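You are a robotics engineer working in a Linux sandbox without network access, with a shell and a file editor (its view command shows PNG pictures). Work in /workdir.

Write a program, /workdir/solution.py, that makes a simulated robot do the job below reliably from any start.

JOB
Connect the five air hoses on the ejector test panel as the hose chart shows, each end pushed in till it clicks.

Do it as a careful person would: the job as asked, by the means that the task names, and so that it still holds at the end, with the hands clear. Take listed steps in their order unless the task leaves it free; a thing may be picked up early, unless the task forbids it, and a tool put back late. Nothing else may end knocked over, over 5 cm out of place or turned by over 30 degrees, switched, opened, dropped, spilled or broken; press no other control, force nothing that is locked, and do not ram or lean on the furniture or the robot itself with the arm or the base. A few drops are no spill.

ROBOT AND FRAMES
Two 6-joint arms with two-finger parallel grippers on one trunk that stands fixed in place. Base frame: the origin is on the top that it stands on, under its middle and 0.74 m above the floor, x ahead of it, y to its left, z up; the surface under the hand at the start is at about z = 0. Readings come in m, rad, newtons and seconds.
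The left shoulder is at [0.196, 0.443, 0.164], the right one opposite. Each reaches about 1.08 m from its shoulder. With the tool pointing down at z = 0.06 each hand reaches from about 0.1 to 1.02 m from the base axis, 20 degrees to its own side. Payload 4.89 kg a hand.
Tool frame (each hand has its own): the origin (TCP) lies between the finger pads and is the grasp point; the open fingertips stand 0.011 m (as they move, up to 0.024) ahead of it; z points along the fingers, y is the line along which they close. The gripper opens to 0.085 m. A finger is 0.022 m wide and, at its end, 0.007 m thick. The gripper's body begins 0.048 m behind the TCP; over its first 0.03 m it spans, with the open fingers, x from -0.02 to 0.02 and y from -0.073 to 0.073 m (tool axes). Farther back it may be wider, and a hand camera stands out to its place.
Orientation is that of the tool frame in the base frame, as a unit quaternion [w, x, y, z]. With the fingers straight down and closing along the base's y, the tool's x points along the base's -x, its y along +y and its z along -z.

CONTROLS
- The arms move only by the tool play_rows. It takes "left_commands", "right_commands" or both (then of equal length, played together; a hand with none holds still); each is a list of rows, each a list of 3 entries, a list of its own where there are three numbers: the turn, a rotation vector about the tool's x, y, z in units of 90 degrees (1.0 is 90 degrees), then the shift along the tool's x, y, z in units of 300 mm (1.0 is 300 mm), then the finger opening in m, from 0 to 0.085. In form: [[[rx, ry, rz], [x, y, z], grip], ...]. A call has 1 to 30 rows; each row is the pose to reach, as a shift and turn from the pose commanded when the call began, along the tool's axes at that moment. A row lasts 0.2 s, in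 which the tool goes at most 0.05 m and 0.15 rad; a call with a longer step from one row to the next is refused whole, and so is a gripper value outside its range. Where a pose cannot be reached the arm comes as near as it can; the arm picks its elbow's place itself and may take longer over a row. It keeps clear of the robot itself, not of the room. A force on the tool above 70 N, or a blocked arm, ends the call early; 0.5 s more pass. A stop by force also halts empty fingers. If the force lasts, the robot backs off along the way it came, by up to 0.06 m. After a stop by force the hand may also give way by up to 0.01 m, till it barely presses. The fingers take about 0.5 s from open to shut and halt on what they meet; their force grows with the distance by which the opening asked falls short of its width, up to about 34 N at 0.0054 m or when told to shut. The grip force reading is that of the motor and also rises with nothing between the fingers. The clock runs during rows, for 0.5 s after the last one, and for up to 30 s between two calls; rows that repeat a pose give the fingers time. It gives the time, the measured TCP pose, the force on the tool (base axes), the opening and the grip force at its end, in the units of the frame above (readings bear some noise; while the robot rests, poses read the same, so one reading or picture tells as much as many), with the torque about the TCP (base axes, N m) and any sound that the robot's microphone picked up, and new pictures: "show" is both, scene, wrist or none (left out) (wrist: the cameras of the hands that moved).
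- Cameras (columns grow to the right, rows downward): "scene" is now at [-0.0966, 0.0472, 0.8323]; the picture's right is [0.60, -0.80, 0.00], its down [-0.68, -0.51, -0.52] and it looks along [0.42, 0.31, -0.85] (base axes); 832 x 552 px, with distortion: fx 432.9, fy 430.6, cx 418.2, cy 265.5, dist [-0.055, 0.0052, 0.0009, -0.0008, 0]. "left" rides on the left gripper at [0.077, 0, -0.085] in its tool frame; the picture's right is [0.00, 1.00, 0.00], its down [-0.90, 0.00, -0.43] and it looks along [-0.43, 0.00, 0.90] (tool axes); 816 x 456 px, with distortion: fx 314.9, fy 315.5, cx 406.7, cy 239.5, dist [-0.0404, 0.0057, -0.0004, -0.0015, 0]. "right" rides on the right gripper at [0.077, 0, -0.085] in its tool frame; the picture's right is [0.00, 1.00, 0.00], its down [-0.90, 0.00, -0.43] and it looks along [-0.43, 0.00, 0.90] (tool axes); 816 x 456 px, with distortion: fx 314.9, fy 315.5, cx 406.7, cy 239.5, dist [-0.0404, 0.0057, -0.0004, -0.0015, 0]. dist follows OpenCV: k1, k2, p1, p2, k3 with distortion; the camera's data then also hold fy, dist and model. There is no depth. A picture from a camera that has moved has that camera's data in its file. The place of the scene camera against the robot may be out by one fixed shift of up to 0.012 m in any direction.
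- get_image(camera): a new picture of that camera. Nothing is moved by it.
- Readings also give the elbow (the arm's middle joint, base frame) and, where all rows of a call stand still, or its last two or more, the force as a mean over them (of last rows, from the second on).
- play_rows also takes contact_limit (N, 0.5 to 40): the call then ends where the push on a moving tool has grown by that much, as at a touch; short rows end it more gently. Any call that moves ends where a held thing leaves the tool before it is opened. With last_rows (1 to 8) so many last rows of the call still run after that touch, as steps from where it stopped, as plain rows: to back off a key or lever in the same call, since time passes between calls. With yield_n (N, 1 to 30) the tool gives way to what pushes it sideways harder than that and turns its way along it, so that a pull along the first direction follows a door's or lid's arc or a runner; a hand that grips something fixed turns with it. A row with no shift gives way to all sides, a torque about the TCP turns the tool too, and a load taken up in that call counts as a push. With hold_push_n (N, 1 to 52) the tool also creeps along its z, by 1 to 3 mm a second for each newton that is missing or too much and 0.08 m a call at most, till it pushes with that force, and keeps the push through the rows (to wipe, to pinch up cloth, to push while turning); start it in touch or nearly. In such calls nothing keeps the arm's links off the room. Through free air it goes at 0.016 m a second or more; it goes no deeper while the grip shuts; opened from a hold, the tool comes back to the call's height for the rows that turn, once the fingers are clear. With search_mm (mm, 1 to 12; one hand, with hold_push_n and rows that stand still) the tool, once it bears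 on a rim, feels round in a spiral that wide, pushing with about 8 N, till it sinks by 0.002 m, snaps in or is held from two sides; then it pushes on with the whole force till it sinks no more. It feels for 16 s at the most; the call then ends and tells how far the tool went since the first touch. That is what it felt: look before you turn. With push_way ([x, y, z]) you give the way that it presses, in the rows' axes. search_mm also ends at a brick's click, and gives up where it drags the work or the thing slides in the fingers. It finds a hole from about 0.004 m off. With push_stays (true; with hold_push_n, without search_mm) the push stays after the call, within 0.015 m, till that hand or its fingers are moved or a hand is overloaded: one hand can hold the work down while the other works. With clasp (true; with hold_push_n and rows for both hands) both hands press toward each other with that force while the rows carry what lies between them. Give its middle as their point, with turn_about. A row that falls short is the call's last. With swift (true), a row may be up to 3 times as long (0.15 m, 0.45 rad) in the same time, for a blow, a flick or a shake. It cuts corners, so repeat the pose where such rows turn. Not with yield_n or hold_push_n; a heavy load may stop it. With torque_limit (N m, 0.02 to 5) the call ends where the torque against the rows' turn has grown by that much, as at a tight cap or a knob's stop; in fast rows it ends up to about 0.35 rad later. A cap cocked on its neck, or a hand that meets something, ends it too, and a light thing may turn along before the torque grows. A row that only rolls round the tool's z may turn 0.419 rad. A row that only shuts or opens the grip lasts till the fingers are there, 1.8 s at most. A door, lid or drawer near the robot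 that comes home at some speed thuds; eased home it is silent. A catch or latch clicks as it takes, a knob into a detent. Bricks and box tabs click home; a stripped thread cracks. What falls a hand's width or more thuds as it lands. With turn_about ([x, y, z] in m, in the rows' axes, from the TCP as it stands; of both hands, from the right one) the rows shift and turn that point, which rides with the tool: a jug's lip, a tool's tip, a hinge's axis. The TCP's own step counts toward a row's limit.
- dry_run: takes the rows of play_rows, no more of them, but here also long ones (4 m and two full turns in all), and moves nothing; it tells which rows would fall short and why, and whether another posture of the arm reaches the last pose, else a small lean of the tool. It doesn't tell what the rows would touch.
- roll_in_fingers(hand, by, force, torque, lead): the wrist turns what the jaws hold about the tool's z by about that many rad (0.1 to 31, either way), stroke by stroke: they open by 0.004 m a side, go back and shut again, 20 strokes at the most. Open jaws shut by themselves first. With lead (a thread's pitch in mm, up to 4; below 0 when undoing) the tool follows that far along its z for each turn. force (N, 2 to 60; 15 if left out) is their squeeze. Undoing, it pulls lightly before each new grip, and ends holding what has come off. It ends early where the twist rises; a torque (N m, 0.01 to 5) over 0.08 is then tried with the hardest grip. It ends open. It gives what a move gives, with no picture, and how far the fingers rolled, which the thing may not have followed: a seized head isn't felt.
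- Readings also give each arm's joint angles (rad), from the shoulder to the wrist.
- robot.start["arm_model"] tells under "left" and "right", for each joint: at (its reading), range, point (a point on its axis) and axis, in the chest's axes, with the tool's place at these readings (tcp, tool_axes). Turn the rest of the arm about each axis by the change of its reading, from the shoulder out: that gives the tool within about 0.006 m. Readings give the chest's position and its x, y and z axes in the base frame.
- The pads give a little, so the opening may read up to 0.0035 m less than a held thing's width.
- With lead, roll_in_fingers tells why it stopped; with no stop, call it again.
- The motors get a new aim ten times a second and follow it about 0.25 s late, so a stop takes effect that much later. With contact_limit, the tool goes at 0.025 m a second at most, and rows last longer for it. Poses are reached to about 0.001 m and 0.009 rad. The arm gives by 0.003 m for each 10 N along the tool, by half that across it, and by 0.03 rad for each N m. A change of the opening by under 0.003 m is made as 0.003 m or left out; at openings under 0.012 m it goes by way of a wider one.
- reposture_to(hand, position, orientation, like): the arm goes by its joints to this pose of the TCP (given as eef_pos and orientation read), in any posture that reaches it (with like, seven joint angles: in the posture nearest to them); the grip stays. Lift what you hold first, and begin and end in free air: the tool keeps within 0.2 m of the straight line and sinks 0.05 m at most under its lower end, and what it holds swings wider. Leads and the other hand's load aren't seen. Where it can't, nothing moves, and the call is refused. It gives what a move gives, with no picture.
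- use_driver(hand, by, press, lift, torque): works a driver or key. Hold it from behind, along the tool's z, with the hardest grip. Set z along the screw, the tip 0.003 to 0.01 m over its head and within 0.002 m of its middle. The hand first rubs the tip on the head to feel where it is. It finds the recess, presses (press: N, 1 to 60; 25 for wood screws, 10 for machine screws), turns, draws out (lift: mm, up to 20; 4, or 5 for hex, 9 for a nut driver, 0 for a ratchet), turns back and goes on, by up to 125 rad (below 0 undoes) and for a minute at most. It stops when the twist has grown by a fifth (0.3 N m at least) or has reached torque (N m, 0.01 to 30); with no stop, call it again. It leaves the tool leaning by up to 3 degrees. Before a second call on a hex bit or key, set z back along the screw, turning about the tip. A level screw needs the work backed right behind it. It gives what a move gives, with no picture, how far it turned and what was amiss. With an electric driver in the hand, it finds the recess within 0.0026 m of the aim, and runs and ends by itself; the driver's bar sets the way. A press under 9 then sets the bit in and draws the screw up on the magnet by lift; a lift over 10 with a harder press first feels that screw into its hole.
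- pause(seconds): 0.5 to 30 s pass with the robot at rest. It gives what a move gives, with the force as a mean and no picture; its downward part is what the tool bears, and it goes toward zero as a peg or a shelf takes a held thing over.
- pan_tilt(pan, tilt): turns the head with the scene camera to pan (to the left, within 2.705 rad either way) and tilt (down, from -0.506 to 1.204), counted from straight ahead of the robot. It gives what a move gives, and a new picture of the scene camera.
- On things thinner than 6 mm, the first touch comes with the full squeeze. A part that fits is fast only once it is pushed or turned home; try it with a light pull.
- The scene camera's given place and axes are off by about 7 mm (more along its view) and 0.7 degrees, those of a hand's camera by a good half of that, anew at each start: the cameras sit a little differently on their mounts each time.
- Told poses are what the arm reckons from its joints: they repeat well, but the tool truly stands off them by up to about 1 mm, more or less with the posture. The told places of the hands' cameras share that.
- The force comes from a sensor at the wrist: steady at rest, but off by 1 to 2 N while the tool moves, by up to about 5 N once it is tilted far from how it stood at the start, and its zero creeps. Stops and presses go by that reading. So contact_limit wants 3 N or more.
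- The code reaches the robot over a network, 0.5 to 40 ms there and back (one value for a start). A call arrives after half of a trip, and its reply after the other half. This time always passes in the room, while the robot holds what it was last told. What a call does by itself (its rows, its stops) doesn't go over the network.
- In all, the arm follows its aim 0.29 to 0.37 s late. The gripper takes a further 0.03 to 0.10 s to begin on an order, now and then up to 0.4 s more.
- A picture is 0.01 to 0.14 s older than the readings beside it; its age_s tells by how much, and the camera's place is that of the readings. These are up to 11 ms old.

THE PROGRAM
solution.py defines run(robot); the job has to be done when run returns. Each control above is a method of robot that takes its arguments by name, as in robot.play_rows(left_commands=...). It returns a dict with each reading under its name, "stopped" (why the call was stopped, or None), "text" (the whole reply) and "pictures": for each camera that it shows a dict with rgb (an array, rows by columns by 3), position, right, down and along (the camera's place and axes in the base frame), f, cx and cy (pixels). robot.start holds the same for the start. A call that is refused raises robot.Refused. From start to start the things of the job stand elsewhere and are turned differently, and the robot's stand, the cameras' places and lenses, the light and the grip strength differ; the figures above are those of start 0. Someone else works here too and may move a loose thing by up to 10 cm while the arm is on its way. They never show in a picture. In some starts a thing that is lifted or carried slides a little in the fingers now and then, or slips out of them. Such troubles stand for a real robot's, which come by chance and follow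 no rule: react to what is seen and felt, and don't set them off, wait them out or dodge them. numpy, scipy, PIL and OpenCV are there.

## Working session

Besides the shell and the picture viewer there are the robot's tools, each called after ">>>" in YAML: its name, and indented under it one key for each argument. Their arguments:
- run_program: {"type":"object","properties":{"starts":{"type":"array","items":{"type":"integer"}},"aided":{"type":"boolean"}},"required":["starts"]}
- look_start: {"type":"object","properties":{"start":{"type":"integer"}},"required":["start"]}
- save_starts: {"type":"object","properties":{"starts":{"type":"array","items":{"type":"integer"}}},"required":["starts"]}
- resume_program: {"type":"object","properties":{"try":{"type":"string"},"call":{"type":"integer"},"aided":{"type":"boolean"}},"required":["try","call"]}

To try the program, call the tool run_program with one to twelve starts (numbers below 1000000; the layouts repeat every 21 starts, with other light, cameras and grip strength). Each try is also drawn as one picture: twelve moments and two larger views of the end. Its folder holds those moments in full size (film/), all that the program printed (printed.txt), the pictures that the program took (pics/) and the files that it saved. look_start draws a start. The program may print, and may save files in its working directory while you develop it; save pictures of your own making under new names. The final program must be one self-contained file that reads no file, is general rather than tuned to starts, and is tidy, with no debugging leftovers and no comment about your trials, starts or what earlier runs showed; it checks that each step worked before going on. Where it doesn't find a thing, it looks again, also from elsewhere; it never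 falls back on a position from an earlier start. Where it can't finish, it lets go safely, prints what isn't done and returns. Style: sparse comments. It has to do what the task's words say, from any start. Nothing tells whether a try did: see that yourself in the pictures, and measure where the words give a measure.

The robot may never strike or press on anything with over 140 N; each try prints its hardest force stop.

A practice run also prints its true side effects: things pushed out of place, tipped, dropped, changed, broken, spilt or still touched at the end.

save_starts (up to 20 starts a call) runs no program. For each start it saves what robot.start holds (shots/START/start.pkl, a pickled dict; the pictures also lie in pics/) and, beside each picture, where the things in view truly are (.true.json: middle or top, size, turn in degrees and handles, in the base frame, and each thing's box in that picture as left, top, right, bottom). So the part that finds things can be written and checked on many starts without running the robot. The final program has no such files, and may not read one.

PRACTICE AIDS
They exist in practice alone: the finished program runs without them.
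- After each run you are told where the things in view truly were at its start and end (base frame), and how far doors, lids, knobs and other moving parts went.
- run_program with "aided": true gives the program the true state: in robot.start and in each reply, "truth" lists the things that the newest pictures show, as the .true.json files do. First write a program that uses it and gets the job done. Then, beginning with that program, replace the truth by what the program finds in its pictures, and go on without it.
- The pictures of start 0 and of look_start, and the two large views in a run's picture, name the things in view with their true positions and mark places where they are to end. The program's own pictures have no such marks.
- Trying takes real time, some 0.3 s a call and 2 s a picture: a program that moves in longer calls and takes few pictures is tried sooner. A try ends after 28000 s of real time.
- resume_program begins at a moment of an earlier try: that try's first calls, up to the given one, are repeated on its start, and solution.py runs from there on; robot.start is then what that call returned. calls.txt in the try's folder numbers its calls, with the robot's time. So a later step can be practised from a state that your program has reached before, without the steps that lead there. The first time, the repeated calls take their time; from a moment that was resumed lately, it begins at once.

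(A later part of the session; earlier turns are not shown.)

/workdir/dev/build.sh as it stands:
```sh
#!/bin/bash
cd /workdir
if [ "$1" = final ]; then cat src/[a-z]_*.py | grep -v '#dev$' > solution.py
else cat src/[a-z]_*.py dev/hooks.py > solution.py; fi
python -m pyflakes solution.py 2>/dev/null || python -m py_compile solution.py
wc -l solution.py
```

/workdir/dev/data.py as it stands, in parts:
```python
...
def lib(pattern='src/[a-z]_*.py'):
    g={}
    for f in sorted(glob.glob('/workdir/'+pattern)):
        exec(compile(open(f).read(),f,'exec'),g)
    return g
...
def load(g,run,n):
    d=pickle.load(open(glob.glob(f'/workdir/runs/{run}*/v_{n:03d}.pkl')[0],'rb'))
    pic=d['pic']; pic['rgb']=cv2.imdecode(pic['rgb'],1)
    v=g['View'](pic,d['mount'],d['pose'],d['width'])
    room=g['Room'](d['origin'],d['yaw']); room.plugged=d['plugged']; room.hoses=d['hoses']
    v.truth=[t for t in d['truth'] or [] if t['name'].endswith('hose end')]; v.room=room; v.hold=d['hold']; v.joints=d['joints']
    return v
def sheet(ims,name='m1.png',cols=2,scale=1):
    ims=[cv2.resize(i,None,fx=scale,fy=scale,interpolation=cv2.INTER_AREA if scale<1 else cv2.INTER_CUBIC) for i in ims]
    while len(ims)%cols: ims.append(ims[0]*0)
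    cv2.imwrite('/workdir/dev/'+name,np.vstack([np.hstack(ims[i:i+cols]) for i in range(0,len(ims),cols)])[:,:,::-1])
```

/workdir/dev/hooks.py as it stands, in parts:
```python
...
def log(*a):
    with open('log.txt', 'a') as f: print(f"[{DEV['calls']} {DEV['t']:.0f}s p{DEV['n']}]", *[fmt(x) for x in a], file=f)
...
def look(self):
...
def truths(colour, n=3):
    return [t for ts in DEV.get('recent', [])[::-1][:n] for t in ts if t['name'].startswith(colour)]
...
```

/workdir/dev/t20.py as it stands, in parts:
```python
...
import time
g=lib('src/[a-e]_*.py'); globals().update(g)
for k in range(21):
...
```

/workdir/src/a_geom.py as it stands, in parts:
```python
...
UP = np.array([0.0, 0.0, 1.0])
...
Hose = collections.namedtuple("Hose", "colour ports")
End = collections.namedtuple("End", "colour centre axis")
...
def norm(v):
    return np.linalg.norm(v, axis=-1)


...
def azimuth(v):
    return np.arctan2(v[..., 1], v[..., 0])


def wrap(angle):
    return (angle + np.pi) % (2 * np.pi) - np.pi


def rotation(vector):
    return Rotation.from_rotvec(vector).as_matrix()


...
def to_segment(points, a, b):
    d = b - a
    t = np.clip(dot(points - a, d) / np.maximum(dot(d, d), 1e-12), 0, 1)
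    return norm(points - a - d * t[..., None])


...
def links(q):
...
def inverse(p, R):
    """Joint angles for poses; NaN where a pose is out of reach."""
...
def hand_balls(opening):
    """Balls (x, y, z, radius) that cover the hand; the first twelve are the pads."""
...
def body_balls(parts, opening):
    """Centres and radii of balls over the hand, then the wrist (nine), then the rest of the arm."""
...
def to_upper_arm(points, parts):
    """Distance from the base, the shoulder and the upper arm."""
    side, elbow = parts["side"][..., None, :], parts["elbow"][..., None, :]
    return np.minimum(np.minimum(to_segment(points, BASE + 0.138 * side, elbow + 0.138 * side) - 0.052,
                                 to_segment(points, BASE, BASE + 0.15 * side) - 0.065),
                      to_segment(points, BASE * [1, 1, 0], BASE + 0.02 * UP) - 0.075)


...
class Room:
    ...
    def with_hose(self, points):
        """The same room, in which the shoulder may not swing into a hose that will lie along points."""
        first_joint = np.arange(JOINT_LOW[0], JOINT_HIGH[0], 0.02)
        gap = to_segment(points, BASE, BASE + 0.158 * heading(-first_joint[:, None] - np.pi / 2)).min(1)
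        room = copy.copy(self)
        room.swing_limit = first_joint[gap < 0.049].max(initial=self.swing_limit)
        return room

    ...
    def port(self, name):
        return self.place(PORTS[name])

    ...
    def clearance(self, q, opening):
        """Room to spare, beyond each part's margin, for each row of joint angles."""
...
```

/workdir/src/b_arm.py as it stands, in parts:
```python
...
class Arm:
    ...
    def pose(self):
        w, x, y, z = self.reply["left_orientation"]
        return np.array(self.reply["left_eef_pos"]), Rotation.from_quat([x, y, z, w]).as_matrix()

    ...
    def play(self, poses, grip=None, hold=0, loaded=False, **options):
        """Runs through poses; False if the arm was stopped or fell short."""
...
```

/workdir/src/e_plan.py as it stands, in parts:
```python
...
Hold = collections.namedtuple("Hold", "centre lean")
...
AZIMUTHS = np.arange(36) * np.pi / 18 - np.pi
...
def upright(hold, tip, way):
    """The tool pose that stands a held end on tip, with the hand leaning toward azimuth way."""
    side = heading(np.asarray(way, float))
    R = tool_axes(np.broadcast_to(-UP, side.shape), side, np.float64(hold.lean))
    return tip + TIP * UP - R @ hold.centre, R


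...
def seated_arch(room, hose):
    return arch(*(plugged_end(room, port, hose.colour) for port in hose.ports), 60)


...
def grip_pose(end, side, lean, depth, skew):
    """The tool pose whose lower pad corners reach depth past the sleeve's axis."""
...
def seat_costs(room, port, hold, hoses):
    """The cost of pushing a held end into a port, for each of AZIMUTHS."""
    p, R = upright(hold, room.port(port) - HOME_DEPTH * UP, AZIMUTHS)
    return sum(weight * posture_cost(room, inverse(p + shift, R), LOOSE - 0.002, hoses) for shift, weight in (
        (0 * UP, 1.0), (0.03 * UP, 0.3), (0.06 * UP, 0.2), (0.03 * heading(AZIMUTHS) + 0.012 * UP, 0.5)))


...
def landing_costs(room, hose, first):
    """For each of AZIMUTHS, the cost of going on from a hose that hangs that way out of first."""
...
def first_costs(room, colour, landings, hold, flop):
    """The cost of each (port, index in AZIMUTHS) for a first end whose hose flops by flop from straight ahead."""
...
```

>>> run_program:
  starts: [5,7,15,20,12,14]
  aided: true

```text
start 5: the program ran to its end; ended at 688 s after 388 calls; force stops 0; side effects: none; picture: runs/021_start5/film.png
truly, at the start (base frame, m): black hose middle [0.44, 0.693, 0.004]; black hose end middle [0.306, 0.684, 0.007], turned -86.0 degrees; black hose end middle [0.573, 0.712, 0.006], turned -82.0 degrees; blue hose middle [0.471, 0.576, 0.004]; blue hose end middle [0.337, 0.565, 0.006], turned -84.0 degrees; blue hose end middle [0.604, 0.594, 0.006], turned -84.0 degrees; yellow hose middle [0.296, 0.663, 0.009]; yellow hose end middle [0.169, 0.62, 0.006], turned -71.0 degrees; yellow hose end middle [0.419, 0.716, 0.007], turned -65.0 degrees; blue hose middle [0.252, 0.149, 0.008]; blue hose end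 middle [0.128, 0.201, 0.006], turned -112.0 degrees; blue hose end middle [0.378, 0.104, 0.007], turned -108.0 degrees; yellow hose middle [0.289, 0.118, 0.004]; yellow hose end middle [0.16, 0.082, 0.007], turned -74.0 degrees; yellow hose end middle [0.417, 0.158, 0.007], turned -74.0 degrees; yellow cloth middle [0.344, -0.237, 0.021], its own corners [[0.382, -0.196, 0.055], [0.292, -0.162, 0.03], [0.294, -0.296, 0.005], [0.382, -0.33, 0.014]], 29% lying open
truly, at the end (base frame, m): black hose middle [0.44, 0.691, 0.004]; black hose end middle [0.573, 0.711, 0.007], turned -82.0 degrees; blue hose middle [0.37, 0.293, 0.101]; blue hose end middle [0.345, 0.218, 0.063], turned -54.0 degrees; blue hose end middle [0.397, 0.385, 0.025], turned 15.0 degrees; yellow hose middle [0.269, 0.27, 0.138]; yellow hose end middle [0.27, 0.328, 0.07], turned 118.0 degrees; yellow hose end middle [0.275, 0.218, 0.064], turned -129.0 degrees; blue hose middle [0.252, 0.172, 0.004]; blue hose end middle [0.119, 0.193, 0.007], turned -101.0 degrees; blue hose end middle [0.386, 0.167, 0.007], turned -91.0 degrees; yellow hose middle [0.264, 0.42, 0.13]; yellow hose end middle [0.274, 0.487, 0.063], turned 4.0 degrees; yellow hose end middle [0.271, 0.377, 0.069], turned -65.0 degrees; yellow cloth middle [0.344, -0.237, 0.021], its own corners [[0.382, -0.196, 0.055], [0.292, -0.162, 0.03], [0.294, -0.296, 0.005], [0.382, -0.33, 0.014]], 29% lying open; hose chart middle [0.642, 0.353, 0.133], turned -90.0 degrees
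yellow end in 2B: clicked
yellow end in RIGHT BACK: clicked
yellow end in LEFT BACK: clicked
yellow end in 1B: clicked
blue end in RIGHT OUT: clicked
the free end of the hose in RIGHT OUT cannot be brought to 2A
the free end of the hose in RIGHT OUT cannot be brought to 2A
the free end of the hose in RIGHT OUT cannot be brought to 2A
the free end of the hose in RIGHT OUT cannot be brought to 2A
the free end of the hose in RIGHT OUT cannot be brought to 2A
the free end of the hose in RIGHT OUT cannot be brought to 2A
not done: the blue hose from 1A to LEFT OUT
not done: the blue hose from 2A to RIGHT OUT
not done: the black hose from P to AIR

start 7: the program ran to its end; ended at 1313 s after 679 calls; force stops 0; side effects: none; picture: runs/021_start7/film.png
truly, at the start (base frame, m): black hose middle [0.501, 0.633, 0.004]; black hose end middle [0.371, 0.667, 0.007], turned -103.0 degrees; black hose end middle [0.632, 0.605, 0.007], turned -103.0 degrees; blue hose middle [0.303, 0.561, 0.009]; blue hose end middle [0.17, 0.547, 0.006], turned 97.0 degrees; blue hose end middle [0.437, 0.577, 0.006], turned 96.0 degrees; yellow hose middle [0.245, 0.583, 0.004]; yellow hose end middle [0.12, 0.631, 0.006], turned -109.0 degrees; yellow hose end middle [0.372, 0.54, 0.006], turned -110.0 degrees; blue hose middle [0.283, 0.038, 0.004]; blue hose end middle [0.157, 0.085, 0.006], turned -108.0 degrees; blue hose end middle [0.409, -0.008, 0.006], turned -112.0 degrees; yellow hose middle [0.411, 0.106, 0.004]; yellow hose end middle [0.279, 0.132, 0.006], turned -98.0 degrees; yellow hose end middle [0.543, 0.083, 0.006], turned -102.0 degrees; yellow cloth middle [0.344, -0.237, 0.021], its own corners [[0.382, -0.196, 0.055], [0.292, -0.162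, 0.03], [0.294, -0.296, 0.005], [0.382, -0.33, 0.014]], 29% lying open
truly, at the end (base frame, m): black hose middle [0.345, 0.428, 0.111]; black hose end middle [0.37, 0.353, 0.069], turned 23.0 degrees; black hose end middle [0.32, 0.506, 0.028], turned 14.0 degrees; blue hose middle [0.336, 0.272, 0.136]; blue hose end middle [0.345, 0.217, 0.063], turned -47.0 degrees; blue hose end middle [0.32, 0.328, 0.069], turned 7.0 degrees; yellow hose middle [0.275, 0.433, 0.137]; yellow hose end middle [0.27, 0.376, 0.07], turned -11.0 degrees; yellow hose end middle [0.275, 0.488, 0.064], turned -3.0 degrees; blue hose middle [0.335, 0.432, 0.124]; blue hose end middle [0.344, 0.489, 0.066], turned -37.0 degrees; blue hose end middle [0.32, 0.377, 0.07], turned -99.0 degrees; yellow hose middle [0.279, 0.276, 0.136]; yellow hose end middle [0.27, 0.329, 0.069], turned -30.0 degrees; yellow hose end middle [0.275, 0.218, 0.063], turned 88.0 degrees; yellow cloth middle [0.344, -0.237, 0.021], its own corners [[0.382, -0.196, 0.055], [0.292, -0.162, 0.03], [0.294, -0.296, 0.005], [0.382, -0.33, 0.014]], 29% lying open
yellow end in 1B: clicked
yellow end in LEFT BACK: clicked
yellow end in 2B: clicked
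yellow end in RIGHT BACK: clicked
blue end in RIGHT OUT: clicked
blue end in 2A: clicked
blue end in LEFT OUT: clicked
blue end in 1A: clicked
black end in P: clicked
the black end is not where it was seen
the black end is not where it was seen
the black hose caught on something
the free end of the hose in P cannot be brought to AIR
the black end is not where it was seen
the black end is not where it was seen
not done: the black hose from P to AIR

start 15: the program ran to its end; ended at 815 s after 444 calls; force stops 0; side effects: none; picture: runs/021_start15/film.png
truly, at the start (base frame, m): black hose middle [0.22, 0.78, 0.004]; black hose end middle [0.352, 0.805, 0.007], turned -79.0 degrees; blue hose middle [0.226, 0.697, 0.004]; blue hose end middle [0.36, 0.691, 0.006], turned -94.0 degrees; yellow hose middle [0.313, 0.77, 0.007]; yellow hose end middle [0.198, 0.839, 0.007], turned -116.0 degrees; yellow hose end middle [0.426, 0.696, 0.007], turned -125.0 degrees; blue hose middle [0.205, 0.162, 0.004]; blue hose end middle [0.079, 0.208, 0.006], turned -109.0 degrees; blue hose end middle [0.334, 0.122, 0.006], turned -109.0 degrees; yellow hose middle [0.268, 0.204, 0.004]; yellow hose end middle [0.134, 0.205, 0.007], turned -89.0 degrees; yellow hose end middle [0.403, 0.208, 0.007], turned -89.0 degrees; hose chart middle [0.592, 0.452, 0.133], turned -90.0 degrees; yellow cloth middle [0.294, -0.137, 0.021], its own corners [[0.333, -0.096, 0.055], [0.243, -0.061, 0.03], [0.244, -0.195, 0.005], [0.332, -0.23, 0.014]], 29% lying open; laundry tray middle [0.226, -0.205, 0.015], turned -90.0 degrees
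truly, at the end (base frame, m): black hose end middle [0.087, 0.768, 0.007], turned -86.0 degrees; blue hose middle [0.336, 0.507, 0.027]; blue hose end middle [0.423, 0.408, 0.008], turned -141.0 degrees; yellow hose middle [0.231, 0.54, 0.137]; yellow hose end middle [0.221, 0.478, 0.072], turned 42.0 degrees; yellow hose end middle [0.224, 0.588, 0.063], turned 10.0 degrees; blue hose middle [0.293, 0.5, 0.098]; blue hose end middle [0.292, 0.391, 0.033], turned 154.0 degrees; yellow hose middle [0.268, 0.204, 0.004]; yellow hose end middle [0.134, 0.205, 0.007], turned -89.0 degrees; yellow hose end middle [0.403, 0.208, 0.007], turned -89.0 degrees; yellow cloth middle [0.294, -0.137, 0.021], its own corners [[0.333, -0.096, 0.055], [0.243, -0.061, 0.03], [0.244, -0.195, 0.005], [0.332, -0.23, 0.014]], 29% lying open; laundry tray middle [0.226, -0.205, 0.015], turned -90.0 degrees; hose chart middle [0.592, 0.452, 0.133], turned -90.0 degrees
yellow end in LEFT BACK: clicked
yellow end in 1B: clicked
blue end in LEFT OUT: no click yet
the hose in LEFT OUT could not be followed to its other end
the hose in LEFT OUT could not be followed to its other end
the hose in LEFT OUT could not be followed to its other end
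blue end in LEFT OUT: clicked
the blue end is not where it was seen
the blue hose caught on something
the free end of the hose in LEFT OUT cannot be brought to 1A
not done: the blue hose from 1A to LEFT OUT
not done: the blue hose from 2A to RIGHT OUT
not done: the yellow hose from 2B to RIGHT BACK
not done: the black hose from P to AIR

start 20: the program ran to its end; ended at 385 s after 199 calls; force stops 0; side effects: none; picture: runs/021_start20/film.png
truly, at the start (base frame, m): black hose middle [0.4, 0.782, 0.004]; black hose end middle [0.267, 0.799, 0.007], turned -96.0 degrees; black hose end middle [0.534, 0.771, 0.007], turned -96.0 degrees; blue hose middle [0.26, 0.657, 0.007]; blue hose end middle [0.131, 0.692, 0.006], turned -104.0 degrees; blue hose end middle [0.39, 0.621, 0.012], turned -107.0 degrees; yellow hose middle [0.361, 0.713, 0.004]; yellow hose end middle [0.23, 0.744, 0.006], turned -100.0 degrees; yellow hose end middle [0.491, 0.68, 0.006], turned -107.0 degrees; blue hose middle [0.361, 0.138, 0.004]; blue hose end middle [0.229, 0.162, 0.006], turned -99.0 degrees; blue hose end middle [0.494, 0.12, 0.006], turned -99.0 degrees; yellow hose middle [0.306, 0.231, 0.004]; yellow hose end middle [0.173, 0.213, 0.007], turned -81.0 degrees; yellow hose end middle [0.438, 0.254, 0.007], turned -81.0 degrees; yellow cloth middle [0.294, -0.137, 0.021], its own corners [[0.333, -0.096, 0.055], [0.243, -0.061, 0.03], [0.244, -0.195, 0.005], [0.333, -0.23, 0.014]], 29% lying open
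truly, at the end (base frame, m): black hose middle [0.4, 0.782, 0.004]; black hose end middle [0.534, 0.771, 0.007], turned -96.0 degrees; blue hose middle [0.26, 0.657, 0.007]; blue hose end middle [0.131, 0.692, 0.006], turned -104.0 degrees; blue hose end middle [0.39, 0.621, 0.012], turned -107.0 degrees; yellow hose middle [0.174, 0.571, 0.102]; yellow hose end middle [0.156, 0.517, 0.015], turned 14.0 degrees; yellow hose end middle [0.224, 0.588, 0.065], turned -106.0 degrees; blue hose middle [0.361, 0.138, 0.004]; blue hose end middle [0.229, 0.162, 0.006], turned -99.0 degrees; blue hose end middle [0.494, 0.12, 0.006], turned -99.0 degrees; yellow hose middle [0.306, 0.231, 0.004]; yellow hose end middle [0.173, 0.213, 0.007], turned -81.0 degrees; yellow hose end middle [0.438, 0.254, 0.007], turned -81.0 degrees; yellow cloth middle [0.294, -0.137, 0.021], its own corners [[0.333, -0.096, 0.055], [0.243, -0.061, 0.03], [0.244, -0.195, 0.005], [0.333, -0.23, 0.014]], 29% lying open; hose chart middle [0.597, 0.435, 0.133], turned -90.0 degrees
yellow end in LEFT BACK: clicked
the yellow hose caught on something
the free end of the hose in LEFT BACK cannot be brought to 1B
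the free end of the hose in LEFT BACK cannot be brought to 1B
the free end of the hose in LEFT BACK cannot be brought to 1B
the free end of the hose in LEFT BACK cannot be brought to 1B
the free end of the hose in LEFT BACK cannot be brought to 1B
not done: the blue hose from 1A to LEFT OUT
not done: the blue hose from 2A to RIGHT OUT
not done: the yellow hose from 1B to LEFT BACK
not done: the yellow hose from 2B to RIGHT BACK
not done: the black hose from P to AIR

start 12: the program ran to its end; ended at 1007 s after 524 calls; force stops 0; side effects: none; picture: runs/021_start12/film.png
truly, at the start (base frame, m): black hose middle [0.292, 0.742, 0.004]; black hose end middle [0.157, 0.744, 0.007], turned -90.0 degrees; black hose end middle [0.426, 0.745, 0.007], turned -90.0 degrees; blue hose middle [0.233, 0.633, 0.005]; blue hose end middle [0.1, 0.621, 0.007], turned -81.0 degrees; blue hose end middle [0.368, 0.639, 0.007], turned -89.0 degrees; yellow hose middle [0.33, 0.658, 0.004]; yellow hose end middle [0.196, 0.657, 0.006], turned -89.0 degrees; yellow hose end middle [0.464, 0.666, 0.006], turned -87.0 degrees; blue hose middle [0.401, 0.124, 0.004]; blue hose end middle [0.268, 0.105, 0.006], turned -81.0 degrees; blue hose end middle [0.533, 0.149, 0.006], turned -81.0 degrees; yellow hose middle [0.306, 0.18, 0.004]; yellow hose end middle [0.175, 0.21, 0.007], turned -102.0 degrees; yellow hose end middle [0.438, 0.155, 0.007], turned -102.0 degrees; yellow cloth middle [0.344, -0.187, 0.021], its own corners [[0.382, -0.146, 0.055], [0.292, -0.112, 0.03], [0.294, -0.246, 0.005], [0.382, -0.28, 0.014]], 29% lying open
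truly, at the end (base frame, m): black hose middle [0.292, 0.742, 0.004]; black hose end middle [0.157, 0.744, 0.007], turned -90.0 degrees; blue hose middle [0.333, 0.319, 0.132]; blue hose end middle [0.32, 0.379, 0.07], turned -141.0 degrees; blue hose end middle [0.345, 0.267, 0.063], turned 140.0 degrees; yellow hose middle [0.271, 0.32, 0.136]; yellow hose end middle [0.275, 0.267, 0.063], turned 35.0 degrees; yellow hose end middle [0.27, 0.379, 0.07], turned -76.0 degrees; blue hose middle [0.326, 0.454, 0.103]; blue hose end middle [0.345, 0.537, 0.063], turned -152.0 degrees; blue hose end middle [0.301, 0.346, 0.042], turned 131.0 degrees; yellow hose middle [0.274, 0.483, 0.137]; yellow hose end middle [0.271, 0.426, 0.07], turned 60.0 degrees; yellow hose end middle [0.274, 0.537, 0.063], turned 25.0 degrees; yellow cloth middle [0.344, -0.187, 0.021], its own corners [[0.382, -0.146, 0.055], [0.292, -0.112, 0.03], [0.294, -0.246, 0.005], [0.382, -0.28, 0.014]], 29% lying open; laundry tray middle [0.275, -0.255, 0.015], turned -90.0 degrees
yellow end in 2B: clicked
the fingers met something on their way to the yellow end
yellow end in RIGHT BACK: clicked
yellow end in 1B: clicked
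yellow end in LEFT BACK: clicked
blue end in 2A: clicked
blue end in RIGHT OUT: clicked
blue end in LEFT OUT: clicked
the free end of the hose in LEFT OUT cannot be brought to 1A
the free end of the hose in LEFT OUT cannot be brought to 1A
the free end of the hose in LEFT OUT cannot be brought to 1A
the free end of the hose in LEFT OUT cannot be brought to 1A
the free end of the hose in LEFT OUT cannot be brought to 1A
not done: the blue hose from 1A to LEFT OUT
not done: the black hose from P to AIR

start 14: the program ran to its end; ended at 1054 s after 571 calls; force stops 0; side effects: none; picture: runs/021_start14/film.png
truly, at the start (base frame, m): black hose middle [0.378, 0.789, 0.004]; black hose end middle [0.247, 0.815, 0.007], turned -100.0 degrees; black hose end middle [0.511, 0.768, 0.007], turned -100.0 degrees; blue hose middle [0.293, 0.678, 0.004]; blue hose end middle [0.159, 0.67, 0.006], turned -85.0 degrees; blue hose end middle [0.427, 0.693, 0.006], turned -85.0 degrees; yellow hose middle [0.291, 0.744, 0.004]; yellow hose end middle [0.157, 0.745, 0.007], turned -89.0 degrees; yellow hose end middle [0.425, 0.748, 0.007], turned -89.0 degrees; blue hose middle [0.298, 0.136, 0.004]; blue hose end middle [0.164, 0.144, 0.006], turned -92.0 degrees; blue hose end middle [0.432, 0.134, 0.006], turned -92.0 degrees; yellow hose middle [0.359, 0.227, 0.004]; yellow hose end middle [0.226, 0.207, 0.007], turned -80.0 degrees; yellow hose end middle [0.49, 0.253, 0.007], turned -80.0 degrees; yellow cloth middle [0.344, -0.137, 0.021], its own corners [[0.382, -0.096, 0.055], [0.292, -0.062, 0.03], [0.294, -0.196, 0.005], [0.382, -0.23, 0.014]], 29% lying open
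truly, at the end (base frame, m): black hose middle [0.383, 0.492, 0.144]; black hose end middle [0.37, 0.452, 0.069], turned 39.0 degrees; black hose end middle [0.393, 0.538, 0.073], turned -23.0 degrees; blue hose middle [0.331, 0.533, 0.137]; blue hose end middle [0.344, 0.588, 0.063], turned -151.0 degrees; blue hose end middle [0.32, 0.477, 0.069], turned -124.0 degrees; yellow hose middle [0.267, 0.537, 0.136]; yellow hose end middle [0.274, 0.587, 0.063], turned -62.0 degrees; yellow hose end middle [0.27, 0.476, 0.069], turned -171.0 degrees; blue hose middle [0.34, 0.372, 0.136]; blue hose end middle [0.345, 0.317, 0.063], turned -42.0 degrees; blue hose end middle [0.32, 0.428, 0.07], turned -34.0 degrees; yellow hose middle [0.277, 0.371, 0.136]; yellow hose end middle [0.274, 0.317, 0.063], turned -29.0 degrees; yellow hose end middle [0.271, 0.429, 0.069], turned -72.0 degrees; yellow cloth middle [0.344, -0.137, 0.021], its own corners [[0.382, -0.096, 0.055], [0.292, -0.062, 0.03], [0.294, -0.196, 0.005], [0.382, -0.23, 0.014]], 29% lying open
yellow end in 1B: clicked
yellow end in LEFT BACK: clicked
yellow end in RIGHT BACK: clicked
yellow end in 2B: clicked
blue end in LEFT OUT: clicked
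blue end in 1A: clicked
blue end in RIGHT OUT: clicked
blue end in 2A: clicked
black end in AIR: clicked
black end in P: clicked
all five hoses are connected
```

```bash
cd /workdir && for s in 5 12 20 7 15; do echo "=== $s"; grep -E "STEP|flop|seat |plan second|SETBACK" runs/021_start$s/log.txt | sed -E 's/held err \[[^]]*\] yaw [^ ]* tilt [^ ]*//; s/mouth-port.*//; s/np.int64//g' | awk '/SETBACK/{n++} n<2' | grep -v "()$" | tail -16 | cut -c1-170; done
```

```text
=== 5
[258 469s p72]     (true flop 31 reach 0.163 dz -0.051)
[260 471s p73]   flop True 10.1243 now (2A, 25) 5.1726 best (RIGHT OUT, 27) 2.6916
[264 478s p74]     (true flop 29 reach 0.164 dz -0.053)
[266 480s p75]   flop False 0.0000 now (RIGHT OUT, 27) 2.8603 best (RIGHT OUT, 5) 1.9409
[271 494s p76]     (true flop 20 reach 0.164 dz -0.057)
[273 496s p77]   flop False 0.0000 now (RIGHT OUT, 5) 1.9409 best (RIGHT OUT, 5) 1.9409
[275 500s p78]     (true flop 23 reach 0.167 dz -0.053, true flop -100 reach 0.065 dz -0.166)
[277 503s p79]     (true flop 22 reach 0.165 dz -0.056, true flop 136 reach 0.227 dz -0.085, true flop -100 reach 0.065 dz -0.085)
[277 503s p79]   seat RIGHT OUT way -130.0000 
[298 530s p79] STEP blue ((2A, RIGHT OUT)) RIGHT OUT
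[304 541s p82]   plan second None out 72.5852 0.1740
[308 549s p84]   plan second None out 72.7538 0.1751
[308 549s p84] SETBACK the free end of the hose in RIGHT OUT cannot be brought to 2A
[310 551s p84] STEP blue ((2A, RIGHT OUT)) RIGHT OUT
[316 564s p87]   plan second None out 72.8561 0.1749
[320 572s p89]   plan second None out 72.7243 0.1753
=== 12
[317 620s p87]   plan second 0.3532 out -84.0732 0.1773
[329 638s p90]     (true flop 23 reach 0.115 dz -0.053, true flop 165 reach 0.179 dz -0.116, true flop -112 reach 0.222 dz -0.116)
[331 640s p91]     (true flop 23 reach 0.115 dz -0.021, true flop 164 reach 0.179 dz -0.084, true flop -112 reach 0.222 dz -0.084)
[331 640s p91]   seat RIGHT OUT way -100.0000 
[383 742s p105]     (true flop -67 reach 0.175 dz -0.040)
[385 744s p106]   flop True -69.5811 now None None best (1A, 16) 1.9665
[388 751s p107]     (true flop 111 reach 0.046 dz -0.240, true flop -71 reach 0.172 dz -0.051)
[390 753s p108]   flop True 0.0744 now (1A, 16) 13.4706 best (LEFT OUT, 31) 2.5518
[395 773s p109]     (true flop -51 reach 0.158 dz -0.069)
[397 775s p110]   flop True 0.8100 now (LEFT OUT, 31) 2.5124 best (LEFT OUT, 31) 2.5124
[399 779s p111]     (true flop -49 reach 0.159 dz -0.103, true flop -54 reach 0.165 dz -0.062)
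[401 782s p112]     (true flop -49 reach 0.159 dz -0.022, true flop -53 reach 0.185 dz -0.038)
[401 782s p112]   seat LEFT OUT way 130.0000 
[420 808s p112] STEP blue ((1A, LEFT OUT)) LEFT OUT
[444 861s p124]   plan second None out -101.6578 0.1986
[448 868s p126]   plan second None out -102.5243 0.1974
=== 20
[40 94s p16]     (true flop 25 reach 0.167 dz -0.057)
[42 96s p17]   flop True -0.7214 now (LEFT BACK, 17) 6.3797 best (LEFT BACK, 19) 4.6598
[45 104s p18]     (true flop 22 reach 0.166 dz -0.061)
[47 106s p19]   flop True 22.1377 now (LEFT BACK, 19) 10.2310 best (LEFT BACK, 17) 4.6124
[51 116s p20]     (true flop 23 reach 0.166 dz -0.061)
[53 118s p21]   flop True 23.6333 now (LEFT BACK, 17) 4.6315 best (LEFT BACK, 17) 4.6315
[55 123s p22]     (true flop 22 reach 0.166 dz -0.061)
[57 125s p23]     (true flop 22 reach 0.165 dz -0.062)
[57 125s p23]   seat LEFT BACK way -10.0000 
[77 153s p23] STEP yellow ((1B, LEFT BACK)) LEFT BACK
[83 162s p26]   plan second 3.2810 out -168.5090 0.1755
[88 175s p28]   plan second 3.2972 out -168.1642 0.1762
[100 198s p30] SETBACK the yellow hose caught on something
[109 218s p30] STEP yellow ((1B, LEFT BACK)) LEFT BACK
[116 231s p33]   plan second None out -134.4283 0.0978
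[120 241s p35]   plan second None out -134.0074 0.0987
=== 7
[479 902s p122]     (true flop 18 reach 0.170 dz -0.048)
[481 904s p123]   flop True -77.9175 now None None best (P, 13) 0.5693
[485 920s p124]     (true flop 7 reach 0.167 dz -0.057)
[487 922s p125]   flop True 7.6443 now (P, 13) 15.2030 best (AIR, 28) 1.8881
[492 940s p126]     (true flop 14 reach 0.159 dz -0.070)
[494 942s p127]   flop True -66.0707 now (AIR, 28) 18.3582 best (P, 12) 0.6063
[499 960s p128]     (true flop -1 reach 0.169 dz -0.062)
[501 962s p129]   flop True 80.2074 now (P, 12) 13.0306 best (P, 23) 1.4258
[503 966s p130]     (true flop 2 reach 0.168 dz -0.063)
[505 969s p131]     (true flop 1 reach 0.181 dz -0.041)
[505 969s p131]   seat P way -60.0000 
[537 1012s p131] STEP black ((P, AIR)) P
[549 1030s p137]   plan second 1.8802 out 113.9873 0.2056
[558 1054s p141] SETBACK the black end is not where it was seen
[560 1060s p141] STEP black ((P, AIR)) P
[566 1067s p144]   plan second None out 123.9264 0.1749
=== 15
[89 181s p23] STEP yellow ((1B, LEFT BACK)) LEFT BACK
[95 192s p26]   plan second 1.1267 out 0.5125 0.1810
[100 204s p28]   plan second 1.2008 out 0.1672 0.1818
[114 231s p31]     (true flop -32 reach 0.110 dz -0.065)
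[116 233s p32]     (true flop -32 reach 0.110 dz -0.033)
[116 233s p32]   seat 1B way -60.0000 
[163 324s p43]     (true flop -2 reach 0.176 dz -0.036)
[165 326s p44]   flop False 0.0000 now None None best (LEFT OUT, 31) 2.6761
[168 331s p45]     (true flop 1 reach 0.165 dz -0.068)
[170 333s p46]   flop False 0.0000 now (LEFT OUT, 31) 2.6761 best (LEFT OUT, 31) 2.6761
[172 337s p47]     (true flop -0 reach 0.168 dz -0.066)
[174 340s p48]     (true flop -0 reach 0.168 dz -0.067)
[174 340s p48]   seat LEFT OUT way 130.0000 
[225 409s p48] STEP blue ((1A, LEFT OUT)) LEFT OUT
[249 451s p60] SETBACK the hose in LEFT OUT could not be followed to its other end
[250 454s p60] STEP blue ((1A, LEFT OUT)) LEFT OUT
```

```bash
cd /workdir/dev && export OMP_NUM_THREADS=1 && cat > t21.py <<'EOF'
from data import *
g=lib('src/[a-e]_*.py')
ims=[]
for run,n in (('021_start5',74),('021_start5',76),('021_start12',107),('021_start12',109),('021_start7',122),('021_start7',128),('021_start20',16),('021_start15',45),('021_start20',18)):
    v=load(g,run,n); im=v.rgb.copy(); cv2.putText(im,run[-7:]+' '+str(n),(5,20),0,0.7,(255,0,255),2); ims.append(im)
sheet(ims,cols=3,scale=0.75)
EOF
python t21.py
```

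```text
(no output)
```

View /workdir/dev/m1.png

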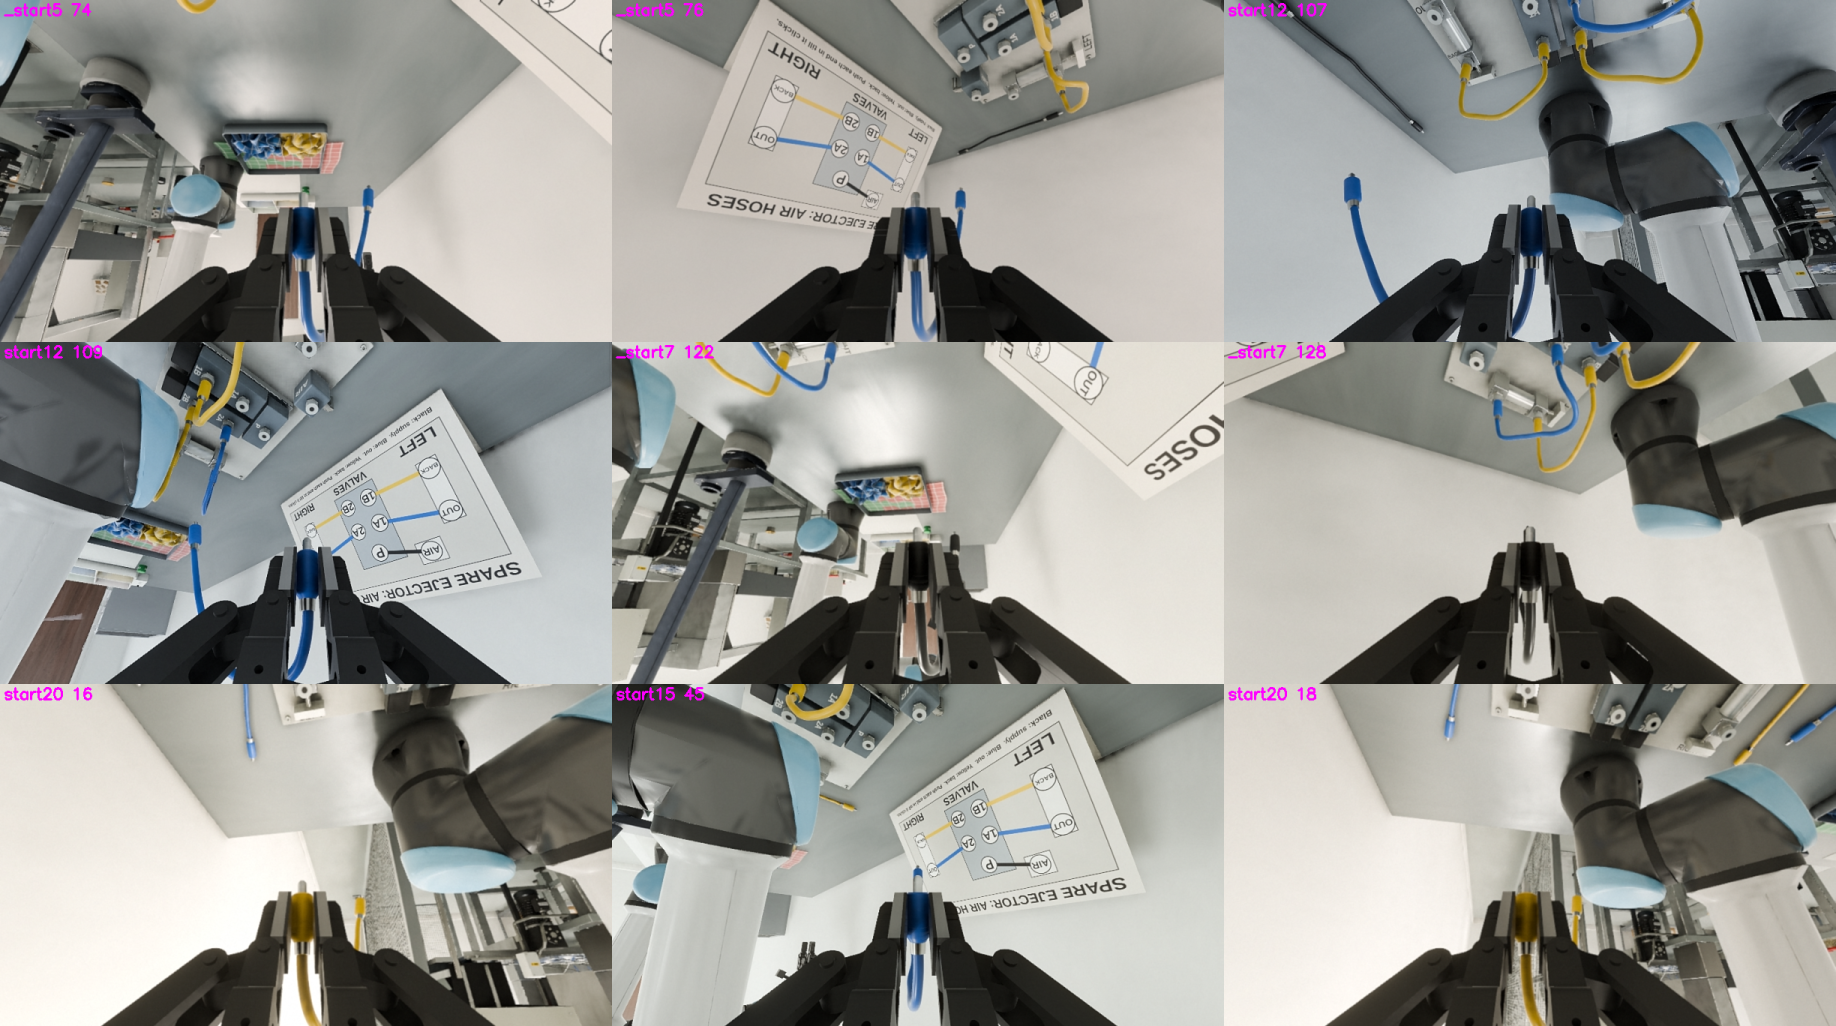

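```bash
cd /workdir/dev && export OMP_NUM_THREADS=1 && cat > t22.py <<'EOF'
from data import *
g=lib('src/[a-f]_*.py'); globals().update(g)
out=[]
for d in sorted(sum([glob.glob(f'/workdir/runs/{r}*') for r in sys.argv[1:]],[])):
    run=d.split('/')[-1]; colour=None
    for l in open(d+'/log.txt'):
        if 'STEP' in l: colour=l.split('STEP')[1].split()[0]
        m=re.search(r'p(\d+)\] +flop (?!blob)',l)
        if not m: continue
        n=int(m[1]); ns=[n] if run<'021' else [n-1,n]
        vs=[load(g,run,k) for k in ns]; v=vs[0]; h=Hold(*v.hold); p,R=v.pose; c=p+R@h.centre; way=azimuth(R[:,0])
        ts=[np.array(t['centre'])-c for t in v.truth if t['name'].startswith(colour)]
        ts=[t for t in ts if 0.1<norm(t[:2])<0.22 and -0.11<t[2]<0]
        f=wrap(azimuth(ts[0])-way-np.pi) if ts else np.nan
        out.append((run,ns,colour,f,*( (norm(ts[0][:2]),ts[0][2]) if ts else (np.nan,np.nan)),h.lean))
pickle.dump(out,open('/tmp/flops.pkl','wb'))
A=np.array([o[3:] for o in out]); print(len(A),np.isnan(A[:,0]).sum(),np.nanpercentile(A[:,1],[0,5,50,95,100]),np.nanpercentile(A[:,2],[0,5,50,95,100]))
print(np.histogram(np.degrees(A[:,0][~np.isnan(A[:,0])]),np.arange(-120,121,15)))
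EOF
python t22.py 016 017 021
cat > t16.py <<'EOF'
from data import *
g=lib('src/[a-e]_*.py'); globals().update(g)
np.set_printoptions(precision=1,suppress=True,linewidth=250)
hold=Hold(grip_pose(End('y',np.zeros(3),np.array([1.,0,0])),UP,0.61,0.0057,0.0)[2],0.61)
W={'LY':Hose('yellow',('1B','LEFT BACK')),'RY':Hose('yellow',('2B','RIGHT BACK')),'LB':Hose('blue',('1A','LEFT OUT')),'RB':Hose('blue',('2A','RIGHT OUT')),'K':Hose('black',('P','AIR'))}
P=[[0.37,0.403,0],[0.37,0.353,0],[0.37,0.453,0],[0.32,0.453,0]]
for P in [P[int(k)] for k in sys.argv[1]]:
 for order in sys.argv[2:]:
  room=Room(P); print(P,order)
  for key in order.split(','):
    hose=W[key]; colour,pair=hose
    arc=seated_arch(room,hose)
    L={a:landing_costs(room,hose,a) for a in pair}
    out=[]
    for f in range(-90,91,20):
        c=first_costs(room,colour,L,hold,np.radians(f)); b=min(c,key=c.get) if c else None
        out.append('%4.1f/%s/%4d'%(c[b],b[0][:1]+b[0][-1:],np.degrees(AZIMUTHS[b[1]])) if b else '   -   ')
    room=room.with_hose(arc)
    print('%2s'%key,'%4d'%np.degrees(-room.swing_limit),' '.join(out))
    if os.environ.get('V'):
      for a in pair: print('     %10s land'%a,''.join(str(int(min(x,9))) for x in L[a]),' seat',''.join(str(int(min(x,9))) if x<np.inf else '.' for x in seat_costs(room,a,hold,list(room.hoses.values()))))
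    room.plugged[pair[0]]=room.plugged[pair[1]]=colour; room.hoses[hose]=arc
EOF
V=1 python t16.py 3 LY,LB,K,RY,RB & V=1 python t16.py 0 LY,RY,LB,RB,K > /tmp/o2; wait; cat /tmp/o2
```

```text
178 3 [0.14496775 0.15813626 0.16712904 0.17595347 0.18026648] [-0.07765524 -0.07029329 -0.0511971  -0.02769661 -0.02097197]
(array([ 0,  0,  5, 24, 11, 16,  8, 11, 16, 22, 17, 23, 13,  7,  1,  0]), array([-120, -105,  -90,  -75,  -60,  -45,  -30,  -15,    0,   15,   30,
         45,   60,   75,   90,  105,  120]))
[0.32, 0.453, 0] LY,LB,K,RY,RB
LY   98  2.3/LK/  -9  2.8/LK/ -20  3.4/LK/ -20  4.0/LK/ -20  4.3/1B/ -60  4.6/LK/   0  4.8/LK/ -20  1.8/LK/ 140  1.2/LK/ 140  1.2/LK/ 119
             1B land 899999999999853221236654334444456778  seat ...........000000000000.............
      LEFT BACK land 544677789999998876311111112223334566  seat ..............00000000000....0......
LB   98  0.7/1A/ -80  0.8/1A/ -80  0.8/1A/ -49  0.8/1A/ -70  1.4/1A/ -80  1.4/LT/ 119  0.8/LT/ 110  0.8/LT/  99  1.1/LT/  90  1.3/LT/ 110
             1A land 999999999975211000000000000137999999  seat ..........000000000000....001.......
       LEFT OUT land 999999999986310001111111112223345689  seat ...........000000000000....000001...
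 K   98  0.6/PP/ -40  0.6/PP/ -60  0.6/PP/ -80  0.6/PP/-100  1.1/PP/-100  1.7/AR/  90  0.8/AR/  80  0.7/AR/  70  1.0/AR/  30  0.7/AR/  20
              P land 998899987642111124653100012599999999  seat ........0000000000000...0001........
            AIR land 999999963100013689998876532246999999  seat .........0000000000000...00001122...
RY   50  1.7/RK/-100  1.7/RK/-120  2.2/RK/-120  6.5/RK/-120  9.5/2B/ -40  9.3/RK/  39  5.9/RK/  39  3.9/RK/  39  3.1/RK/  39  2.7/RK/  39
             2B land 999987532223443212479999999999999999  seat ..........0000000011................
     RIGHT BACK land 887665443222211111123699999999999999  seat ......000000000000....0.............
RB   50  2.6/RT/ -60  2.6/RT/ -80  2.6/RT/-100  2.6/RT/-120  3.3/RT/-120  5.2/RT/  59  4.6/RT/  59  4.1/RT/  49  3.6/RT/  49  3.3/RT/  49
             2A land 999999995200000001236999999999999999  seat .........000000.....2...............
      RIGHT OUT land 998765544443333333322223589999999999  seat .....0000000000000...00000..........
[0.37, 0.403, 0] LY,RY,LB,RB,K
LY  180  0.7/1B/   0  0.7/1B/ -20  0.7/1B/ -40  0.7/1B/ -60  0.7/1B/ -80  1.0/1B/ -90  1.8/1B/ -90  3.4/LK/ 130  1.1/LK/ 130  1.0/LK/ 119
             1B land 998765679999742211136654210001124689  seat .........000000000000....00.........
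      LEFT BACK land 456777889999997665310011111222345665  seat ...........000000000000....00000....
RY  180  0.8/2B/-100  1.2/RK/-120  1.2/RK/-140  1.5/RK/-140  3.6/RK/  59  2.8/RK/  59  2.2/RK/  59  1.8/RK/  59  1.0/2B/   0  0.6/2B/   0
             2B land 864211100001232110013689999999998999  seat .......000000000000.................
     RIGHT BACK land 544433322211111111112368999999877655  seat ....000000000000....00000...........
LB  180  0.7/1A/ -60  0.8/1A/ -30  0.8/1A/ -49  0.9/1A/ -70  2.1/1A/-100  1.5/LT/ 130  1.1/LT/ 110  1.0/LT/  90  0.9/LT/  70  0.9/1A/  70
             1A land 999999999975211000000000000137999999  seat ........110000000000....00001.......
       LEFT OUT land 999999999986310011111111222233466789  seat .........0000000000000...00000001...
RB  180  1.3/2A/ -70  1.5/RT/-100  1.5/RT/-120  2.1/RT/-120  2.9/RT/  80  2.4/RT/  80  2.1/RT/  80  1.7/RT/  80  1.6/RT/  80  1.4/2A/   0
             2A land 999999973100000000001247999999999999  seat .......310000000000.................
      RIGHT OUT land 986433322222111111111223479999999999  seat ...11000000000000...00000000........
 K  180  0.5/PP/ -40  0.5/PP/ -60  0.9/PP/ -70  1.9/PP/ -90  2.8/AR/ 110  2.0/AR/  99  1.0/AR/  80  0.9/AR/  59  1.4/PP/  59  1.4/PP/  39
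              P land 999999999732111246763100012599999999  seat .........1000000000...000001........
            AIR land 999999995210013689997644444456899999  seat ......11000000000000....000001122...
```

```bash
cd /workdir/dev && export OMP_NUM_THREADS=1 && python - <<'EOF'
from data import *
g=lib('src/[a-e]_*.py'); globals().update(g)
s=pickle.load(open(glob.glob('/workdir/shots/*/start.pkl')[0],'rb'))
m=s['arm_model']['left']
print(m if not isinstance(m,dict) else {k:v for k,v in m.items()})
np.set_printoptions(precision=2,suppress=True,linewidth=200)
hold=Hold(grip_pose(End('y',np.zeros(3),np.array([1.,0,0])),UP,0.61,0.0057,0.0)[2],0.61)
room=Room([0.37,0.403,0])
g['JOINT_LOW'][:]=-9; g['JOINT_HIGH'][:]=9
for w in range(-180,180,10):
    q=inverse(*upright(hold,room.port('1B')-0.009*UP,np.radians(w)))
    if not np.isnan(q).any():
        parts=links(q[None]); c,r=body_balls(parts,0.024); n=len(hand_balls(0.024))
        print(w,q,room.clearance(q,0.024).round(3),'own',(to_upper_arm(c[:,:n+9],parts)-r[:n+9]).min().round(3),'fore',(to_segment(c[:,:n],parts['elbow'][:,None],parts['wrist1'][:,None])-0.045-r[:n]).min().round(3))
EOF
```

```text
{'at': [-1.80293, -0.69831, 0.0, 2.11883, 1.42017, 1.57097, -1.80327], 'range': [[-2.96706, 2.96706], [-1.65806, 1.95477], [0.0, 0.0], [0.03491, 2.86234], [-1.15192, 4.76475], [-2.96706, 2.96706], [-3.05433, 3.05433]], 'point': [[0.06, 0.42, 0.0], [0.1943, 0.4518, 0.0], [0.1943, 0.4518, 0.0], [0.1297, 0.1557, 0.3256], [0.0405, 0.5329, 0.3842], [0.1641, 0.5621, 0.3842], [0.1411, 0.6594, 0.2842]], 'axis': [[0.0, 0.0, -1.0], [-0.9732, -0.2301, 0.0], [0.0, 0.0, 0.0], [-0.9732, -0.2301, 0.0], [0.9732, 0.2301, 0.0], [-0.2301, 0.9732, -0.0003], [0.0001, 0.0004, 1.0]], 'slides': [False, False, False, False, False, False, False], 'tcp':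 [0.1411, 0.6593, 0.1422], 'tool_axes': [[-1.0, 0.0002, 0.0001], [0.0002, 1.0, -0.0004], [-0.0001, -0.0004, -1.0]]}
-120 [-0.05 -0.74  2.93  2.55  2.07  0.91] -0.066 own -0.044 fore 0.068
-110 [ 0.03 -0.59  2.86  2.48  2.15  1.19] -0.038 own -0.016 fore 0.064
-100 [ 0.07 -0.49  2.79  2.37  2.18  1.44] -0.009 own 0.013 fore 0.063
-90 [ 0.07 -0.42  2.72  2.26  2.18  1.65] 0.008 own 0.04 fore 0.057
-80 [ 0.05 -0.35  2.65  2.15  2.16  1.84] 0.008 own 0.064 fore 0.052
-70 [ 0.02 -0.3   2.59  2.05  2.13  2.01] 0.008 own 0.085 fore 0.051
-60 [-0.02 -0.25  2.54  1.96  2.1   2.16] 0.008 own 0.103 fore 0.053
-50 [-0.07 -0.21  2.49  1.89  2.05  2.29] 0.008 own 0.118 fore 0.057
-40 [-0.13 -0.18  2.45  1.83  2.01  2.42] 0.008 own 0.12 fore 0.062
-30 [-0.19 -0.15  2.42  1.78  1.95  2.53] 0.008 own 0.122 fore 0.069
-20 [-0.25 -0.13  2.39  1.74  1.9   2.63] 0.008 own 0.125 fore 0.076
-10 [-0.32 -0.12  2.37  1.7   1.85  2.72] 0.008 own 0.127 fore 0.081
0 [-0.39 -0.12  2.36  1.68  1.79  2.81] 0.008 own 0.13 fore 0.084
10 [-0.47 -0.12  2.36  1.65  1.74  2.9 ] 0.008 own 0.128 fore 0.087
20 [-0.55 -0.13  2.37  1.64  1.68  2.98] 0.008 own 0.126 fore 0.09
30 [-0.63 -0.15  2.38  1.63  1.63  3.06] 0.008 own 0.123 fore 0.093
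40 [-0.71 -0.17  2.4   1.62  1.58  3.13] 0.008 own 0.114 fore 0.096
50 [-0.8  -0.21  2.43  1.61  1.53 -3.08] 0.008 own 0.102 fore 0.098
60 [-0.89 -0.25  2.46  1.6   1.48 -3.01] 0.008 own 0.088 fore 0.101
70 [-0.98 -0.31  2.5   1.59  1.43 -2.94] 0.008 own 0.073 fore 0.103
80 [-1.08 -0.38  2.54  1.57  1.39 -2.88] 0.008 own 0.056 fore 0.105
90 [-1.19 -0.46  2.58  1.54  1.36 -2.82] 0.008 own 0.034 fore 0.107
100 [-1.3  -0.57  2.62  1.49  1.32 -2.77] -0.013 own 0.009 fore 0.109
110 [-1.43 -0.7   2.66  1.41  1.3  -2.73] -0.041 own -0.019 fore 0.11
120 [-1.58 -0.87  2.7   1.28  1.29 -2.71] -0.068 own -0.046 fore 0.11
```

```bash
cd /workdir && sed -n '/seat RIGHT OUT/,/STEP/p' runs/021_start5/log.txt | tail -8 | cut -c1-150; cat > /tmp/snip.py <<'EOF'
p, R = arm.pose
arm.play([(p, R)], hold=2, loaded=True)
p, R = arm.pose
pivot = room.port('RIGHT OUT')
m0 = np.array(arm.reply['left_moment']); f0 = arm.force
for k in list(range(1, 9)) + list(range(7, -1, -2)):
    T = rotation(UP * 0.1 * k)
    arm.play([(pivot + T @ (p - pivot), T @ R)], hold=2, loaded=True)
    f = arm.force - f0
    m = np.array(arm.reply['left_moment']) - m0 + np.cross(arm.pose[0] - pivot, f)
    s = ''
    if k % 2 == 0 or k == 1:
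        arm.look(); s = [(t['centre'], t.get('yaw')) for t in truths('blue', 1)]
    log('spin', k, f, m, arm.width, s)
EOF
python dev/resume.py 021_start5 79 /tmp/snip.py
```

```text
[290 519s p79]      push [ 0.7106  0.8857 -5.7722] [-0.45  0.26 11.59] set()
[291 520s p79]      push [ 0.7106  0.7857 -6.3722] [-0.38  0.53 14.48] set()
[292 522s p79]      push [ 0.6106  0.6857 -6.8722] [-0.56  0.8  16.96] set()
[293 523s p79]      push [ 0.7106  0.7857 -6.8722] [-0.64  1.04 17.84] set()
[294 524s p79]       !! None (heard: snap) [0.3327 0.2038 0.0783]
[294 524s p79]      push [  0.7106   0.7857 -10.7722] [ 0.23 -0.1   9.79] {'snap'}
[297 528s p79]    rise 0 25 0.0000
[298 530s p79] STEP blue ((2A, RIGHT OUT)) RIGHT OUT
1710 solution.py
```

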